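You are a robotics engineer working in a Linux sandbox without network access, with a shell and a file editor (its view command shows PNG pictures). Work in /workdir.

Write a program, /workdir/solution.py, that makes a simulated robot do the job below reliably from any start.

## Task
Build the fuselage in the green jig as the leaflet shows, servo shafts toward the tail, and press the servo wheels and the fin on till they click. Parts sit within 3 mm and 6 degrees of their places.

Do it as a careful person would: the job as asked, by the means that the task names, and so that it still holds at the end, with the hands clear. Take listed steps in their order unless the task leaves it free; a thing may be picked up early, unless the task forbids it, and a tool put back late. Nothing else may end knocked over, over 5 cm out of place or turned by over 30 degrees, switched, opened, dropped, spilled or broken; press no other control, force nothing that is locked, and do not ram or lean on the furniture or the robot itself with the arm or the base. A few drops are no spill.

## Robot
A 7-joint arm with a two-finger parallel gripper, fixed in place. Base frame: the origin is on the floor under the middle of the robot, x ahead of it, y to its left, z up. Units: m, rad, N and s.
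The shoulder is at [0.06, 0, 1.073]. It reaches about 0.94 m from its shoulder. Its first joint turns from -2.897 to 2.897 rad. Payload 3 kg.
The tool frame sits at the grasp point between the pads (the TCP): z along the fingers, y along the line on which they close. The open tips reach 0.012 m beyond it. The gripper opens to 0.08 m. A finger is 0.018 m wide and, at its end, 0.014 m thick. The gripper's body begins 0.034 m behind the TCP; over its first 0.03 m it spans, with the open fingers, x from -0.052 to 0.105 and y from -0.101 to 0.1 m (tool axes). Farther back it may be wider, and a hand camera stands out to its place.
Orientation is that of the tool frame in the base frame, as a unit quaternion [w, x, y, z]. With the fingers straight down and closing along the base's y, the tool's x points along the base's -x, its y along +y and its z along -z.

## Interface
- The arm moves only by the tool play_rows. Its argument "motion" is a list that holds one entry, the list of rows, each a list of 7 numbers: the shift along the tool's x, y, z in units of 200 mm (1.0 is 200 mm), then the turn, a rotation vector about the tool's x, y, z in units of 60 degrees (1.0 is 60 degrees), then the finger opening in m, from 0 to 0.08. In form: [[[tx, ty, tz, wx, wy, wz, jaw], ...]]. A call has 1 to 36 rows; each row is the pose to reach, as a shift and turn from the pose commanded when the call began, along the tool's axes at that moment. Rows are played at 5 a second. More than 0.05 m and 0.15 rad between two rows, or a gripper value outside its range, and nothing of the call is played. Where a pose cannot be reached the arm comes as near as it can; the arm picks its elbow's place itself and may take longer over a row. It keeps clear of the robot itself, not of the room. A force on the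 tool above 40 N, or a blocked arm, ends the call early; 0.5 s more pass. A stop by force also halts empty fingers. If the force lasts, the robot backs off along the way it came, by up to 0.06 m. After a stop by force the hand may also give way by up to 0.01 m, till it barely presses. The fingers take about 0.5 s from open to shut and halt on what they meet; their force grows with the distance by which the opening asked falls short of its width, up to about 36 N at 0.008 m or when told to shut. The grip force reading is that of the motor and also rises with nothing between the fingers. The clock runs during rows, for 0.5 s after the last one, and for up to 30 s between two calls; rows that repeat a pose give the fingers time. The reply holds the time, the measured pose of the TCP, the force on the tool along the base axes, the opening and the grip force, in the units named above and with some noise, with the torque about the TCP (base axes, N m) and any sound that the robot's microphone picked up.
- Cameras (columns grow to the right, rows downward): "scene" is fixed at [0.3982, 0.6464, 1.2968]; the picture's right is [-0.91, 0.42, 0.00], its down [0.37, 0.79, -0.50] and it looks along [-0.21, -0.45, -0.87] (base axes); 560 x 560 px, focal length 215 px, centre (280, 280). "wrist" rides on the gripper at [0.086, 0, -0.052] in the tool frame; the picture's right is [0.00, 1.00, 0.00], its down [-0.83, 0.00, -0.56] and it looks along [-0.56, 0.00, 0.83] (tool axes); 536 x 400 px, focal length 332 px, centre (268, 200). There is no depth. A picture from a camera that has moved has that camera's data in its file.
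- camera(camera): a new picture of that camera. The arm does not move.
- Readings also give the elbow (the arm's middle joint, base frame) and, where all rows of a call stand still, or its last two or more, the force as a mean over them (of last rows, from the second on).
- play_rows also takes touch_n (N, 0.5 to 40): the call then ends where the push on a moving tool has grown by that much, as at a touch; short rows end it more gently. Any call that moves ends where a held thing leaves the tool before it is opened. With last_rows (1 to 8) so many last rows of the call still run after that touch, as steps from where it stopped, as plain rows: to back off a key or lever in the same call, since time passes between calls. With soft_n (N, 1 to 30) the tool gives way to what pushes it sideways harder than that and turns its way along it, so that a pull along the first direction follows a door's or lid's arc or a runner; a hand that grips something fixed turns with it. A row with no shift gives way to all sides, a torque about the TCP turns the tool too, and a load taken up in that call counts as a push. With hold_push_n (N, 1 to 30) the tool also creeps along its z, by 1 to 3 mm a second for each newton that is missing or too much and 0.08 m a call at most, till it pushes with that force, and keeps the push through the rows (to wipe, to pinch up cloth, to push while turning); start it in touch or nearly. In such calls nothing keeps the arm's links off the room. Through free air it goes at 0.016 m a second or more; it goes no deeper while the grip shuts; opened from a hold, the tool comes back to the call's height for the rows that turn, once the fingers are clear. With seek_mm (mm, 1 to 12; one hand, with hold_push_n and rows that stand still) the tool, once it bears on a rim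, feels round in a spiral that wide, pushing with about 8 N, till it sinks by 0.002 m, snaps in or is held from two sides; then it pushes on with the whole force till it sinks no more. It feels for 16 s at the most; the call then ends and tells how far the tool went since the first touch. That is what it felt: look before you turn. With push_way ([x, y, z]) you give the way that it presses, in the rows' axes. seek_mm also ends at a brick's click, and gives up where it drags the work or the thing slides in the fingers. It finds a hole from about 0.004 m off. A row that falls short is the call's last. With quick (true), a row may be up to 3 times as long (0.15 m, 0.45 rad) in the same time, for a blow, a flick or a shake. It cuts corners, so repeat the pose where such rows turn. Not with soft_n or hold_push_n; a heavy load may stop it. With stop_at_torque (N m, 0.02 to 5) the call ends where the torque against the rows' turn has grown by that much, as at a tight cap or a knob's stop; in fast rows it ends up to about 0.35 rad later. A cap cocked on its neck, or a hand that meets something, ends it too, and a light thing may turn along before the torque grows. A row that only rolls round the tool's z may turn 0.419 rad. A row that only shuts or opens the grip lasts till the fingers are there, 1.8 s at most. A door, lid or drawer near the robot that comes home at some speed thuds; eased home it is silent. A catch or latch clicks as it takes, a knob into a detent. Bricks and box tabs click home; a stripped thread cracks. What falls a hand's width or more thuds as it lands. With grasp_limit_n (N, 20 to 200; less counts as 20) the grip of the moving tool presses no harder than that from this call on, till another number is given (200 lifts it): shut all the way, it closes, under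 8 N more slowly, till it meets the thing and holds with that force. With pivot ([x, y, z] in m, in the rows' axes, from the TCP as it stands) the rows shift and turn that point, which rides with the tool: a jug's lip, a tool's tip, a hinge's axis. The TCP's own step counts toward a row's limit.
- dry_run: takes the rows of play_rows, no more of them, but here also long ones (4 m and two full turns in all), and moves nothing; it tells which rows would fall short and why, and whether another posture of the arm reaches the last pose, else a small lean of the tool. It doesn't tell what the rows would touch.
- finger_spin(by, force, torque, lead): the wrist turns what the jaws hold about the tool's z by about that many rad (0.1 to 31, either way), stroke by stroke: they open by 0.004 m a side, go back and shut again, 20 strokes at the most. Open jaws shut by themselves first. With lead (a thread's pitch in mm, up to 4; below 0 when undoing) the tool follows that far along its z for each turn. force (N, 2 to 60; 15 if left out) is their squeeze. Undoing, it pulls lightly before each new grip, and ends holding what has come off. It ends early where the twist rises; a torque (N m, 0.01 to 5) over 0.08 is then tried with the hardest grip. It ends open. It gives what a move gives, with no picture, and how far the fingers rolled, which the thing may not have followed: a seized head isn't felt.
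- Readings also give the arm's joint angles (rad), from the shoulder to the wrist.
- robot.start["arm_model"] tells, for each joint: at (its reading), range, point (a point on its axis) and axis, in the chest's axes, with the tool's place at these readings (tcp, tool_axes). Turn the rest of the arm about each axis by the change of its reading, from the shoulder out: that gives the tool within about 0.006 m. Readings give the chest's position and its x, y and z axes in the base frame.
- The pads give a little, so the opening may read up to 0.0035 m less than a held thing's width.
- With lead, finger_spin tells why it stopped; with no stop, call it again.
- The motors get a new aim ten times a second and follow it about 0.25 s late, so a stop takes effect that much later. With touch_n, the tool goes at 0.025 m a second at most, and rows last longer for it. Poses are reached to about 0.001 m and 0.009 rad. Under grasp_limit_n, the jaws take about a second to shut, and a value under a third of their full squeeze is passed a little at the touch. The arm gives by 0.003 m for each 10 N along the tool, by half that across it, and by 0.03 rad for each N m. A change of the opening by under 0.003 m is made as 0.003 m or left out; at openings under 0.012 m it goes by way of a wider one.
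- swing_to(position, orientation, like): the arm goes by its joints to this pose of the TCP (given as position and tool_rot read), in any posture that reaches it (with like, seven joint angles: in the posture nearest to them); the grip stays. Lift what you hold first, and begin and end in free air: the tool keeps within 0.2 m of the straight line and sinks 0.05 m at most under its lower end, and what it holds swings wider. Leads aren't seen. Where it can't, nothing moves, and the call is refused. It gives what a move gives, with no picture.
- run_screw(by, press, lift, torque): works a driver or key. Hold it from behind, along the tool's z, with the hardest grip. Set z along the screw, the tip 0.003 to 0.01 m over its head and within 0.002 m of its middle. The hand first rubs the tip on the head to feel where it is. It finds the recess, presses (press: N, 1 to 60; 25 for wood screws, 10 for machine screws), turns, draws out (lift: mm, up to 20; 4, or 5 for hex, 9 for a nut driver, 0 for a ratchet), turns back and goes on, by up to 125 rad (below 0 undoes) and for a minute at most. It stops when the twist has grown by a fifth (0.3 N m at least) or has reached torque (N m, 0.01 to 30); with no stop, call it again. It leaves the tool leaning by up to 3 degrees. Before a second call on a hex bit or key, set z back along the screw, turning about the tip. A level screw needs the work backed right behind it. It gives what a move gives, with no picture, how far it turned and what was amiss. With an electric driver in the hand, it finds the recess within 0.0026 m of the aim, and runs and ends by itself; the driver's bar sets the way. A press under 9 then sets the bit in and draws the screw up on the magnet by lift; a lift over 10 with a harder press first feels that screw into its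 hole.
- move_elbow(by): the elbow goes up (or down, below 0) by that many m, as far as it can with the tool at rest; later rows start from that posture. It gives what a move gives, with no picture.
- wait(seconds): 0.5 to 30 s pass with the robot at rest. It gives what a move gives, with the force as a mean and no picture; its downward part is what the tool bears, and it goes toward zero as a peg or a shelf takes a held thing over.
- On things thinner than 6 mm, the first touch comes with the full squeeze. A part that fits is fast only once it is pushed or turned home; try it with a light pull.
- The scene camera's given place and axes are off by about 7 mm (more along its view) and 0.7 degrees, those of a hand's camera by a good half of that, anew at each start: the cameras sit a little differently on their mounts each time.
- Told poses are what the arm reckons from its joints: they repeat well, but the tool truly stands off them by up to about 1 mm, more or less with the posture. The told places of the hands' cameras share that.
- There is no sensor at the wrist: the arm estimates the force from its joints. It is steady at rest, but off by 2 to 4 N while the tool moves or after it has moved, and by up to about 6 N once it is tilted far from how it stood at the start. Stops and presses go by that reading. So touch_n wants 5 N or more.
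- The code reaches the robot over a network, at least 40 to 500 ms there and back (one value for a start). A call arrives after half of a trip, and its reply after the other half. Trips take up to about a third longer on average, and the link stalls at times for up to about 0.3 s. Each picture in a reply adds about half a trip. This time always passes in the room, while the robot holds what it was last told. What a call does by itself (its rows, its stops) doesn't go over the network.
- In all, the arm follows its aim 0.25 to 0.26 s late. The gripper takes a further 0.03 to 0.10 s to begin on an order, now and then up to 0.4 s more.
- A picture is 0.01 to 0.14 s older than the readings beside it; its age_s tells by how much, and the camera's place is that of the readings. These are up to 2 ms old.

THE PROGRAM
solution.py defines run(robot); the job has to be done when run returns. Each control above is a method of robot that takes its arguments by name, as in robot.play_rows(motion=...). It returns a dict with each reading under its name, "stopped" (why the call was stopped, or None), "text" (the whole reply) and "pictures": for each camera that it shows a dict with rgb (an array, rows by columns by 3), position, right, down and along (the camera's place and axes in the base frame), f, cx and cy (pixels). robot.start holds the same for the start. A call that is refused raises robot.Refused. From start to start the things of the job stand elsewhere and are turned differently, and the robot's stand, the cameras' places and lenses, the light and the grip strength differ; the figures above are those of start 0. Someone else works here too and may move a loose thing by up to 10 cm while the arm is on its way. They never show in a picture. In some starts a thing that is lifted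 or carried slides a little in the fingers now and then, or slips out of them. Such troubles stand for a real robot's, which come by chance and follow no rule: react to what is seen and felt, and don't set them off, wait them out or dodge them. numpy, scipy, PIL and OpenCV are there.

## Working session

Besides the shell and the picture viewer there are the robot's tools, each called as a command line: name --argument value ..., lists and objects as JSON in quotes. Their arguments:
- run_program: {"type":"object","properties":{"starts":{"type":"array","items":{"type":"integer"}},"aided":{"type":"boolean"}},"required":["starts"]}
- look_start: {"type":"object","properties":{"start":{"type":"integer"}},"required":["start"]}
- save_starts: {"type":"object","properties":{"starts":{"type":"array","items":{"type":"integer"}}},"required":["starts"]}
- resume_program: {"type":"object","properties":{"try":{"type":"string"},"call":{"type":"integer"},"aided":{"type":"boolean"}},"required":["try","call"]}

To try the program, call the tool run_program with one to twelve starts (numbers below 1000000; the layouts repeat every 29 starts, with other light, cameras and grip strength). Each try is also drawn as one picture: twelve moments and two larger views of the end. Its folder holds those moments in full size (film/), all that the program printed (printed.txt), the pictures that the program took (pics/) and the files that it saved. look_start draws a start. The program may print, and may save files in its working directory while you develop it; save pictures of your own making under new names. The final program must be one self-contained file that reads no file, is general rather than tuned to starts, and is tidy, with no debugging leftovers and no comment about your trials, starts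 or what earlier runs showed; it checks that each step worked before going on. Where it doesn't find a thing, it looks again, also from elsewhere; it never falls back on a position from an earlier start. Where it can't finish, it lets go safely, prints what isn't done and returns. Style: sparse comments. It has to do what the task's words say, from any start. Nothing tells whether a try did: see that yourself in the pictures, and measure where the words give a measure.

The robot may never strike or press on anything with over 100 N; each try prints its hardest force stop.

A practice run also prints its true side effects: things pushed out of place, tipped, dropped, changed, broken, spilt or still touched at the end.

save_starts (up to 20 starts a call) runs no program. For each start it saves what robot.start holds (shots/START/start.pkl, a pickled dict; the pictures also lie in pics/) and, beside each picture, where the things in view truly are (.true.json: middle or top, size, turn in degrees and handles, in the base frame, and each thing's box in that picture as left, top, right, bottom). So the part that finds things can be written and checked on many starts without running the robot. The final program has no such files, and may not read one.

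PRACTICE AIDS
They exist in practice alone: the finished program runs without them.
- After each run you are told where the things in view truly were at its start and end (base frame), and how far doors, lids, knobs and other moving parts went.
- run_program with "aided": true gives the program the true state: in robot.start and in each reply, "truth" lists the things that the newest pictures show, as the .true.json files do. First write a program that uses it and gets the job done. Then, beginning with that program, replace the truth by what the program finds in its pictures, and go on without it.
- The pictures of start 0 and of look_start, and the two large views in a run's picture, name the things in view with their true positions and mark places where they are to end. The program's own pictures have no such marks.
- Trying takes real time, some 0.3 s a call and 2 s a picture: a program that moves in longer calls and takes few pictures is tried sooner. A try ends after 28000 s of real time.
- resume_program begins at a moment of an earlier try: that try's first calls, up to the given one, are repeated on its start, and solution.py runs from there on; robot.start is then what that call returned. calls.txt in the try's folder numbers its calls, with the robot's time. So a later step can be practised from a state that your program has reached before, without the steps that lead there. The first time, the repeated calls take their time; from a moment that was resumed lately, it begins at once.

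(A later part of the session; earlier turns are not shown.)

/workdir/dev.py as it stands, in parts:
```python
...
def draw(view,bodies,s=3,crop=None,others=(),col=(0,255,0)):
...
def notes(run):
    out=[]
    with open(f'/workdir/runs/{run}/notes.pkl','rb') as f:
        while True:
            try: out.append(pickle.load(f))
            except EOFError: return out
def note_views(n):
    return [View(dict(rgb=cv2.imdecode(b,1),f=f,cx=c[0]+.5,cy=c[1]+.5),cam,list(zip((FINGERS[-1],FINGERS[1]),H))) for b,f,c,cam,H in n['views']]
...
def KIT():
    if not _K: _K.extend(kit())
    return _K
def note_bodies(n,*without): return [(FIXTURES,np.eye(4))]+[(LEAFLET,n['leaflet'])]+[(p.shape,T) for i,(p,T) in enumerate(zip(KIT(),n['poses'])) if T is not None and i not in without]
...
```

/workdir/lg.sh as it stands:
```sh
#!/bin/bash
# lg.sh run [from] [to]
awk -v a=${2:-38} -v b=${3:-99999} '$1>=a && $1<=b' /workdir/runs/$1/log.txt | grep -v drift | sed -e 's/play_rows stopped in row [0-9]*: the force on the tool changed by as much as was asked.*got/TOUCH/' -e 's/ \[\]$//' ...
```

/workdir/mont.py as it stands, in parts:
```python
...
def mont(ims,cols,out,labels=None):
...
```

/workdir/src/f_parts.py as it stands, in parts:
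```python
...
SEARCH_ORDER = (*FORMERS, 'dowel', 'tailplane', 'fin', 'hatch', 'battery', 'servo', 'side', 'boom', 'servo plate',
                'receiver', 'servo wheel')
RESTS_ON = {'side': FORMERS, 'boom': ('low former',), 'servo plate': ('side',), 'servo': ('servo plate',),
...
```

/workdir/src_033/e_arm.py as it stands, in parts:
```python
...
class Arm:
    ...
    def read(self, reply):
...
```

```bash
cd /workdir && for s in 135 137 140 144 145; do echo "--- $s"; W=120 ./lg.sh 033_start$s 38 | grep -E "wheel|flipped|pre-grasp" | awk '/DROP servo wheel/{f=1} f' | grep -vE "=====|^[0-9]+ base" | grep -B1 -E "wheel" | grep -v "^--" | sed 's/servo wheel/W/' | head -34; done
```

```text
--- 135
761 DROP W (312.7 -40.9 62.2|56.9 -.1 22.3) from 60.67
765 TROUBLE the W slipped out of the fingers 
775 find W (293.6 -38.2 25.0|177.1 0 180.0) .44 .94 .81 2
775 aside W (97.8 -218.9 20.6|150.0 0 98.0) (0 -1.8 -7.5|90.0 -30.0 0) 21 27.00 35.00 False None 6.12 19.57
782 pre-grasp .49 .92 [0 .2 -.3|.3 .1 .1]
811 find W (326.6 -175.9 15.4|171.6 -27.9 -178.3) .48 .16 .55 2
817 find W (412.0 -55.4 10.5|137.2 90.0 179.7) .14 .84 .47 2
826 find W (96.7 -217.4 10.4|60.3 -89.9 178.2) .34 .09 .37 7
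832 find W (237.8 -90.7 11.0|33.2 -3.3 105.6) .55 .20 .63 2
841 find W (94.5 -210.7 .7|179.1 -32.4 -11.2) .61 .23 .70 2
848 find W (-142.6 -33.6 13.8|-112.6 -63.0 170.5) .63 .16 .69 2
855 find W (-219.6 -163.9 10.5|.2 -90.0 -173.7) .17 .29 .29 2
855 find W (97.1 -217.8 10.3|-118.3 89.8 -177.4) .38 .13 .44 15
863 find W (125.6 -61.3 22.0|-142.9 53.0 -153.0) .39 .54 .60 2
869 find W (-148.9 -3.4 14.2|169.1 5.1 -115.5) .57 -.15 .51 2
908 find W (330.3 -32.7 26.5|80.0 -89.9 -2.9) .32 -.10 .28 11
908 find W (97.0 -217.7 10.4|-120.3 89.7 -179.6) .37 .11 .41 30
916 find W (22.7 -59.6 12.3|-149.9 73.9 4.5) .42 .45 .60 2
916 TROUBLE the W was not found 
925 find W (-175.5 52.4 12.1|-101.1 58.8 -156.1) .49 .05 .51 2
935 find W (-30.0 -3.4 23.6|-57.8 -84.0 115.0) .50 .73 .77 2
945 find W (-83.8 131.4 0|15.7 0 0) .14 .29 .26 2
957 find W (323.4 -43.3 26.5|15.9 0 -90.0) .24 .36 .38 9
965 find W (239.6 164.0 4.5|-67.4 -27.3 -9.1) .49 .03 .49 2
973 find W (526.2 172.7 13.4|-15.1 -20.8 119.7) .55 .07 .58 2
981 find W (371.6 316.5 8.1|12.0 -36.8 175.6) .55 .26 .56 2
988 find W (385.5 213.1 13.0|81.7 -12.9 124.8) .34 .20 .42 2
988 find W (-221.1 157.7 10.4|-98.4 0 -90.0) .18 .29 .30 17
993 find W (-210.2 353.3 14.3|-61.1 -35.1 -147.1) .34 .27 .44 1
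1033 find W (-209.6 -93.7 2.2|-79.3 -7.2 51.2) .22 .26 .29 11
1033 find W (-220.3 -78.9 10.4|-88.9 0 -90.0) .17 .29 .29 29
1033 TROUBLE the W was not found 
1074 find W (-219.6 -34.4 10.5|-83.3 0 -90.0) .16 .29 .27 11
1074 find W (97.6 -215.9 10.5|-36.1 0 -89.9) .37 .05 .39 11
--- 137
953 DROP W (316.5 -27.6 64.8|.2 0 .2) from 64.78
957 TROUBLE the W slipped out of the fingers 
966 find W (316.8 -28.1 15.9|-59.2 0 -.1) .69 .95 1.07 2
966 plan W (230.5 17.0 74.0|0 0 0) (0 3.4 16.6|90.0 20.0 180.0) 21 30.00 35.00 False None 3.28 3.73
972 pre-grasp .67 .96 [.1 0 .1|-.3 -.3 0]
1002 check W .64 .79 [.3 -.2 -.1|-.3 0 -.2]
1010 find W (573.4 -151.1 10.7|-174.2 -11.4 63.6) .63 .96 1.02 2
1010 plan W (230.5 -17.0 74.0|0 0 0) (-2.5 4.3 15.9|120.0 30.0 180.0) 21 35.00 35.00 False None 2.10 2.95
1015 pre-grasp .64 .95 [0 -.3 .2|-.1 .3 0]
1022 DROP W (565.2 -147.7 40.7|170.7 26.5 59.1) from 33.86
1026 TROUBLE the W slipped out of the fingers 
1039 find W (604.5 -8.0 14.5|-174.5 -90.0 178.0) .33 .79 .64 2
1046 find W (475.0 108.7 10.5|-145.3 90.0 -174.7) .26 .02 .27 2
1057 find W (483.1 116.8 10.5|118.8 0 -90.0) .20 .01 .20 7
1063 find W (277.2 46.8 9.1|1.5 7.4 -86.8) .56 .18 .46 2
1071 find W (124.8 -187.9 14.2|78.0 28.8 120.7) .53 .13 .59 2
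1077 find W (80.0 -141.6 0|120.0 0 0) .02 .29 .14 2
1077 find W (80.2 -141.7 0|-49.1 0 0) .02 .30 .14 13
1084 find W (268.9 -104.8 9.8|-179.5 16.1 -104.6) .51 .25 .58 2
1090 find W (85.9 -85.2 12.3|-65.4 -75.6 155.8) .53 .05 .55 2
1097 find W (-129.3 7.0 18.7|6.6 39.3 127.5) .57 .05 .51 2
1106 find W (-39.5 13.6 11.9|90.7 -4.3 87.4) .34 -.02 .33 2
1144 find W (-5.9 233.3 10.5|-51.7 0 90.0) .12 .31 .25 11
1144 flipped
1144 find W (-205.2 123.6 10.5|84.0 0 -90.0) .07 .26 .17 32
1144 TROUBLE the W was not found 
1186 find W (390.7 377.6 11.7|86.7 -47.9 -165.5) .22 .33 .34 11
1186 find W (392.4 367.9 10.5|-168.2 90.0 -172.7) .11 .32 .24 11
1194 find W (422.2 218.7 16.9|84.7 6.1 114.5) .30 .24 .40 2
1194 find W (518.3 -263.0 10.5|99.9 90.0 7.2) .23 .22 .32 13
1203 find W (573.2 -193.3 0|-106.8 .1 0) .70 .40 .86 2
1209 find W (573.4 -193.2 -.1|-105.2 0 0) .73 .06 .76 2
1209 plan W (230.5 -17.0 74.0|0 0 0) (0 0 17.2|60.0 0 180.0) 21 35.00 35.00 False None 1.86 1.86
1214 pre-grasp .72 .32 [.1 -.1 0|.1 .3 0]
--- 140
1314 DROP W (440.3 -66.8 44.5|.3 -.1 .2) from 44.49
1318 TROUBLE the W slipped out of the fingers 
1328 find W (453.3 -40.9 16.0|-38.3 0 0) .73 .95 1.11 2
1335 find W (453.3 -40.9 16.0|126.1 0 0) .71 .97 1.10 2
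1335 plan W (230.5 17.0 74.0|0 0 0) (0 0 15.2|-120.0 0 -180.0) 21 35.00 35.00 False None .98 .98
1340 pre-grasp .66 .97 [.2 -.1 .3|0 .4 0]
1366 check W .50 .89 [.7 -.3 .1|-.4 -1.0 -6.4]
1374 find W (636.5 -89.1 4.0|-28.3 0 .1) .79 .95 1.17 2
1374 plan W (230.5 -17.0 74.0|0 0 0) (0 0 15.2|-120.0 0 -180.0) 21 35.00 35.00 False None .98 .98
1379 pre-grasp .73 .93 [-.3 .3 .3|.3 .4 0]
1386 DROP W (314.2 -40.4 69.9|.3 0 .3) from 69.91
1390 TROUBLE the W slipped out of the fingers 
1399 find W (336.1 -173.1 3.9|112.6 -6.3 46.6) .22 .04 .24 2
1410 find W (92.0 -111.9 0|-67.2 0 0) .42 -.36 .28 5
1417 find W (128.1 -70.6 0|-145.0 0 0) .09 .31 .21 2
1417 find W (98.4 -105.3 0|48.3 0 0) .16 .08 .20 7
1423 find W (152.1 139.5 0|114.5 0 0) .04 .60 .28 2
1461 find W (-20.6 235.9 10.5|-151.2 -90.0 179.1) .26 .31 .39 11
1461 find W (-54.6 360.7 0|38.5 0 0) .12 .29 .24 20
1461 find W (331.1 -32.6 10.5|21.7 77.6 113.8) .58 .71 .24 20
1468 find W (354.5 -168.7 4.3|-160.5 21.8 28.9) .26 .09 .16 2
1468 find W (-51.1 325.8 0|-36.7 0 0) .09 .32 .22 22
1506 find W (382.1 247.8 9.9|-99.8 -38.7 -91.3) .19 .31 .32 11
1506 find W (-220.3 -178.9 10.5|9.4 -90.0 177.1) .16 .29 .28 33
1512 find W (-209.1 -34.6 2.5|163.3 52.9 -17.9) .27 .26 .34 2
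1512 find W (-226.7 219.4 0|65.9 0 0) .08 .29 .19 35
1516 find W (-130.2 225.0 0|8.6 0 0) .04 .31 .17 1
1516 flipped
1516 find W (-205.5 -239.8 10.5|.9 -90.0 4.3) .06 .28 .17 36
1529 find W (-211.0 146.9 3.2|19.0 -45.7 -12.4) .26 .28 .38 2
1573 find W (-12.0 164.9 10.5|8.4 -90.0 -1.0) .49 .17 .52 11
1573 TROUBLE the W was not found 
1581 find W (-11.7 164.9 10.5|-174.6 -88.2 178.5) .78 .00 .77 2
1581 TROUBLE the W cannot be gripped 
--- 144
662 DROP W (278.3 -7.7 82.4|7.0 .1 -.2) from 82.43
666 TROUBLE the W slipped out of the fingers 
675 flipped
675 find W (302.6 -19.5 25.0|-52.7 0 -179.9) .44 .86 .78 2
682 flipped
682 find W (302.4 -19.5 25.1|176.6 0 180.0) .44 .92 .81 2
682 aside W (-80.0 -185.0 9.0|-150.0 0 180.0) (4.8 -8.3 -9.2|-59.7 -17.2 0) 9.00 15.00 23.00 True None 5.01 21
688 pre-grasp .50 .91 [-.1 .1 -.2|0 -.1 0]
693 TROUBLE the grip on the W failed 
703 flipped
703 find W (298.3 -12.2 25.0|-122.6 0 180.0) .47 .92 .84 2
703 TROUBLE the W cannot be gripped 
711 flipped
711 find W (298.5 -12.0 25.0|-123.1 0 -180.0) .44 .93 .81 2
711 TROUBLE the W cannot be gripped 
712 FAILED W
720 find W (587.2 -38.2 4.0|3.7 0 0) .81 .93 1.18 2
720 plan W (230.5 -17.0 74.0|0 0 0) (0 0 15.2|-120.0 0 -180.0) 21 35.00 35.00 False None .98 .98
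725 pre-grasp .72 .95 [-.1 0 -.1|0 .4 0]
732 DROP W (321.0 -52.6 61.8|-.2 .1 0) from 61.84
736 TROUBLE the W slipped out of the fingers 
745 flipped
745 find W (316.6 -79.2 9.0|-162.0 0 -180.0) .36 .02 .36 2
754 flipped
754 find W (316.5 -79.1 9.0|-142.2 0 -180.0) .39 -.04 .37 5
761 find W (316.7 -79.1 9.0|7.3 0 180.0) .46 .07 .49 2
761 aside W (-95.0 -185.0 9.0|-150.0 0 180.0) (0 0 -3.6|-120.0 0 0) 21 35.00 35.00 False None 2.77 19.29
766 pre-grasp .38 -.07 [.2 .1 -.1|-.3 0 -.1]
766 TROUBLE the W has moved 
777 find W (316.5 -79.1 9.0|14.3 0 -180.0) .43 .08 .47 2
777 aside W (-95.0 -185.0 9.0|120.0 0 -180.0) (0 0 -3.6|120.0 0 0) 21 35.00 35.00 False None 2.77 19.28
782 pre-grasp .37 -.10 [0 -.1 -.1|.4 .1 0]
806 find W (-95.2 -184.5 9.0|132.7 0 -180.0) .37 .04 .39 2
817 find W (-95.0 -184.4 9.0|139.5 0 180.0) .35 .02 .36 5
--- 145
871 DROP W (433.6 -53.2 52.5|-30.0 0 -.1) from 52.47
875 TROUBLE the W slipped out of the fingers 
885 find W (365.1 85.8 10.6|126.0 6.0 -108.0) .39 .69 .64 2
892 find W (416.3 250.2 10.7|-112.5 19.9 -81.6) .16 .28 .28 2
903 find W (431.6 258.7 14.2|89.5 69.4 -75.6) .22 .26 .32 7
910 find W (416.1 204.7 10.2|-104.3 6.5 -133.1) .48 .28 .54 2
917 find W (412.2 214.6 7.1|-121.0 -35.8 -36.1) .06 .31 .19 2
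917 find W (436.4 351.7 0|-146.5 0 0) .11 .23 .20 11
923 find W (419.7 201.4 12.4|-94.9 -14.4 -123.9) .27 .17 .34 2
965 find W (626.8 -114.2 11.5|48.7 -63.6 -22.8) .74 .87 1.08 11
965 find W (433.9 -65.6 5.5|-75.5 -50.6 -13.6) .51 .26 .62 11
974 find W (626.8 -114.2 11.5|-33.5 -51.8 51.0) .74 .91 1.10 2
974 plan W (230.5 17.0 74.0|0 0 0) (3.1 5.3 12.3|-120.0 -50.0 -180.0) 21 30.00 35.00 False None 2.63 4.67
980 pre-grasp .76 .58 [0 -.1 -.1|.1 0 0]
1010 check W .75 .90 [-.4 -2.6 -.1|-.7 -1.2 -4.4]
1019 find W (229.7 14.2 73.9|-3.5 1.3 -1.4) .75 .87 1.08 2
1026 pre-grasp .73 .94 [.3 0 -.2|1.2 -.4 0]
1045 find W (230.3 17.2 73.8|-48.7 -.7 -1.4) .75 .85 1.07 2
1054 find W (433.8 -65.5 4.6|-2.4 -.6 -51.1) .47 .19 .54 2
1054 aside W (-20.0 -198.1 1.7|180.0 0 -25.0) (-.1 -11.0 9.9|-92.2 51.1 178.3) 22.00 36.00 36.00 True None 1.8
1059 pre-grasp .61 .62 [.3 -.1 -.2|-.3 -1.0 0]
1066 DROP W (384.6 -75.4 48.0|-1.2 -.7 -51.3) from 43.27
1070 TROUBLE the W slipped out of the fingers 
1081 find W (390.1 -25.1 19.4|47.9 39.4 -17.9) .71 .88 1.06 2
1088 find W (390.3 -24.9 19.1|47.5 40.1 -18.3) .66 .91 1.02 2
1088 aside W (-18.4 -199.0 1.7|120.0 0 -25.0) (-.1 -12.9 8.3|-90.4 43.4 -179.9) 22.00 44.00 36.00 True None 1.
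1093 pre-grasp .75 .90 [-.1 -.2 0|1.2 .6 0]
1119 find W (-85.0 84.6 13.9|118.2 -23.3 -119.2) .64 .17 .71 2
1127 flipped
1127 find W (-206.2 -79.7 7.8|1.0 -63.8 -2.8) .12 .29 .24 2
1139 find W (-17.4 -198.1 -.1|75.7 0 0) .64 -.01 .63 7
1146 find W (-17.4 -198.1 0|113.5 0 0) .54 .14 .59 2
1146 plan W (230.5 -17.0 74.0|0 0 0) (0 0 15.2|90.0 0 180.0) 21 35.00 35.00 False None .98 .98
1154 pre-grasp .53 .14 [-.1 0 -.4|-.2 -.1 0]
```

```bash
cd /workdir && cat > tmp/w7.py <<'EOF'
exec(open('/workdir/dev.py').read())
C={'033_start135':(811,817,832,841,848,863,869,916,935,981),'033_start137':(1039,1063,1071,1084,1090,1097,1209),'033_start144':(745,761,806),'033_start145':(885,910,1054,1119,1146),'033_start140':(1581,)}
ims=[];lab=[]
for r,cs in C.items():
    for n in notes(r):
        if n['call'] in cs and n['label']=='inspect':
            i=n['part']
            for v in note_views(n):
                ims.append(draw(v,[(KIT()[i].shape,n['poses'][i])],2,150,note_bodies(n,i))); lab.append('%s %d'%(r[-3:],n['call']))
mont(ims,10,'/workdir/tmp/a.png',lab)
EOF
python3 tmp/w7.py; cat src/c_edges.py
```

```text
# ---------------------------------------------------------------- pictures

class View:
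    """A picture, the pose of its camera, and the bodies of the hand that show in it."""

    def __init__(self, picture, camera, hand=()):
        self.rgb = np.asarray(picture['rgb'])
        self.f = picture['f']
        self.centre = np.array([picture['cx'], picture['cy']]) - 0.5
        self.size = np.array(self.rgb.shape[1::-1])
        self.camera = camera
        self.hand = list(hand)
        self.smooth = cv2.GaussianBlur(self.rgb.astype(np.float32), (0, 0), 0.6)

    def project(self, points):
        c = (points - self.camera[:3, 3]) @ self.camera[:3, :3]
        return c[..., :2] / np.maximum(c[..., 2:], 1e-3) * self.f + self.centre

    def rays(self, pixels):
        flat = (np.asarray(pixels, float) - self.centre) / self.f
        return np.concatenate([flat, np.ones_like(flat[..., :1])], -1) @ self.camera[:3, :3].T

    def at_height(self, pixels, z):
        rays, eye = self.rays(pixels), self.camera[:3, 3]
        return eye + rays * (z - eye[2]) / np.minimum(rays[..., 2:], -1e-3)

    def inside(self, pixels, border=3):
        return ((pixels > border) & (pixels < self.size - 1 - border)).all(-1)

    def visible(self, points, bodies, slack=0.4):
        """Which points are in the picture and not behind one of the (shape, pose) bodies."""
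        pixels = self.project(points)
        shown = self.inside(pixels)
        for shape, T in [(s, self.camera @ T) for s, T in self.hand] + list(bodies):
            back = inv(T)
            eye, local = apply(back, self.camera[:3, 3]), apply(back, points)
            for prism in shape.prisms:
                outline = self.project(apply(T, prism.corners))
                near = shown & ((pixels >= outline.min(0)) & (pixels <= outline.max(0))).all(1)
                if near.any():
                    shown[near] = ~prism.hides(local[near], eye, slack)
        return shown


def sample(image, pixels):
    flat = pixels.reshape(len(pixels), -1, 2).astype(np.float32)
    values = cv2.remap(image, flat, None, cv2.INTER_LINEAR, borderMode=cv2.BORDER_REPLICATE)
    return values.reshape(pixels.shape[:-1] + image.shape[2:])


def contours(shape, eye, creases=True):
    """The edge samples that face an eye: indices, points, and whether they are on the rim."""
    sight = unit(eye - shape.points)
    d1, d2 = (shape.n1 * sight).sum(1), (shape.n2 * sight).sum(1)
    rim = (d1 > 0) != (d2 > 0)
    crease = (d1 > 0.08) & (d2 > 0.08) & (shape.bend < 0.87) & creases
    index = np.flatnonzero(rim | crease)
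    rim, radius = rim[index], shape.radius[index, None]
    both = (shape.n1 + shape.n2)[index] / (1 + shape.bend[index, None])
    out = unit(np.cross(shape.tangent[index], sight[index]))
    out *= np.where((out * both).sum(1) < 0, -1, 1)[:, None]
    points = shape.points[index] + radius * (np.where(rim[:, None], out, unit(both)) - both)
    return index, points, out, rim


class Trace:
    """Where a body's edges should be in a view, and the steps in colour found near them."""

    def __init__(self, view, shape, T, others=(), most=700):
        self.view = view
        index, points, out, rim = contours(shape, apply(inv(T), view.camera[:3, 3]))
        placed = apply(T, points)
        pixels = view.project(placed)
        along = view.project(placed + shape.tangent[index] @ T[:3, :3].T * 0.1) - pixels
        keep = view.inside(pixels) & (np.linalg.norm(along, axis=1) * 10 * shape.length[index] > 1.5)
        self.stride = 1 + int(keep.sum() // (2 * most))
        keep &= np.arange(len(keep)) % self.stride == 0
        keep[keep] = view.visible(placed[keep], [(shape, T), *others])
        self.index, self.points, self.rim = index[keep], points[keep], rim[keep]
        self.pixels, self.along = pixels[keep], unit(along[keep])
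        self.normal = self.along @ np.array([[0, -1], [1, 0]])
        outward = view.project(placed[keep] + out[keep] @ T[:3, :3].T * 0.1) - self.pixels
        self.normal *= np.where((self.normal * outward).sum(1) < 0, -1, 1)[:, None]
        self.paint = shape.paint[self.index]
        self.weight = np.minimum(shape.share[self.index], 1) * np.where(self.rim, 1, 0.5)

    def __len__(self):
        return len(self.index)

    def search(self, reach, peaks=4):
        """Finds the clearest steps in colour across each edge sample."""
        offsets = np.arange(-reach - 1.5, reach + 1.6, 0.5)
        line = self.pixels[:, None] + offsets[:, None] * self.normal[:, None]
        left, mid, right = (sample(self.view.smooth, line + s * self.along[:, None]) for s in (-1.3, 0, 1.3))
        colour = (left + mid + right) / 3
        slope = np.linalg.norm(colour[:, 2:] - colour[:, :-2], axis=2)
        sideways = np.linalg.norm(left - right, axis=2)[:, 2:-2] / 2.6
        a, b, c = slope[:, :-2], slope[:, 1:-1], slope[:, 2:]
        contrast = b / (colour[:, 2:-2].mean(2) + 25)
        strength = contrast ** 2 / (contrast ** 2 + 0.09 ** 2) * b ** 2 / (b ** 2 + 6 * sideways ** 2 + 4)
        strength *= (b > a) & (b >= c) & self.view.inside(line[:, 2:-2], 1)
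        place = offsets[2:-2] + 0.25 * (a - c) / np.minimum(a + c - 2 * b, -1e-6)
        best = np.argsort(-strength * (1 + contrast) / (1 + (offsets[2:-2] / reach) ** 2), axis=1)[:, :peaks]
        self.found = np.clip(np.take_along_axis(place, best, 1), -reach - 1, reach + 1)
        self.strength = np.take_along_axis(strength, best, 1)

    def match(self, T, spread):
        """Per sample: the distance to the likeliest step, and how much it counts."""
        moved = ((self.view.project(apply(T, self.points)) - self.pixels) * self.normal).sum(1)
        gaps = self.found - moved[:, None]
        likely = self.strength * np.exp(-0.5 * (gaps / spread) ** 2)
        total = likely.sum(1)
        self.fit = likely.max(1)
        return (likely * gaps).sum(1) / (total + 1e-9), self.weight * total / (total + 0.25)

    def jacobian(self, T):
        """Pixels across each edge for a step of the body along its own axes."""
        to_camera = inv(self.view.camera) @ T
        c = apply(to_camera, self.points)
        depth = c[:, 2:]
        gain = np.c_[self.normal, -(self.normal * c[:, :2] / depth).sum(1)] * self.view.f / depth
        gain = gain @ to_camera[:3, :3]
        return np.c_[gain, np.cross(self.points, gain)]


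class Fit:
    """A body's pose, refined till its edges lie on those in the views."""

    def __init__(self, shape, guess, views, others=(), prior=None, reaches=(8, 4, 2.5), start=None):
        prior = stiffness(10, 10) if prior is None else prior
        self.pose = T = guess if start is None else start
        self.score, self.samples, self.information = 0.0, 0.0, np.zeros((6, 6))
        for reach in reaches:
            self.traces = [t for t in (Trace(v, shape, T, others) for v in views) if len(t) > 3]
            if not self.traces:
                return
            for trace in self.traces:
                trace.search(reach)
            for spread in np.geomspace(reach / 2, max(reach / 5, 0.6), 6):
                H, g = np.zeros((6, 6)), np.zeros(6)
                for trace in self.traces:
                    gap, weight = trace.match(T, spread)
                    J = trace.jacobian(T)
                    weighted = J.T * weight / (0.5 + spread) ** 2
                    H += weighted @ J
                    g += weighted @ gap
                T = nudged(T, np.linalg.solve(H + prior, 1.3 * g + prior @ difference(T, guess)))
        for trace in self.traces:
            trace.match(T, 0.9)
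        self.pose, self.information = T, H
        self.samples = sum(t.weight.sum() for t in self.traces)
        self.score = sum(t.weight @ t.fit for t in self.traces) / self.samples
```

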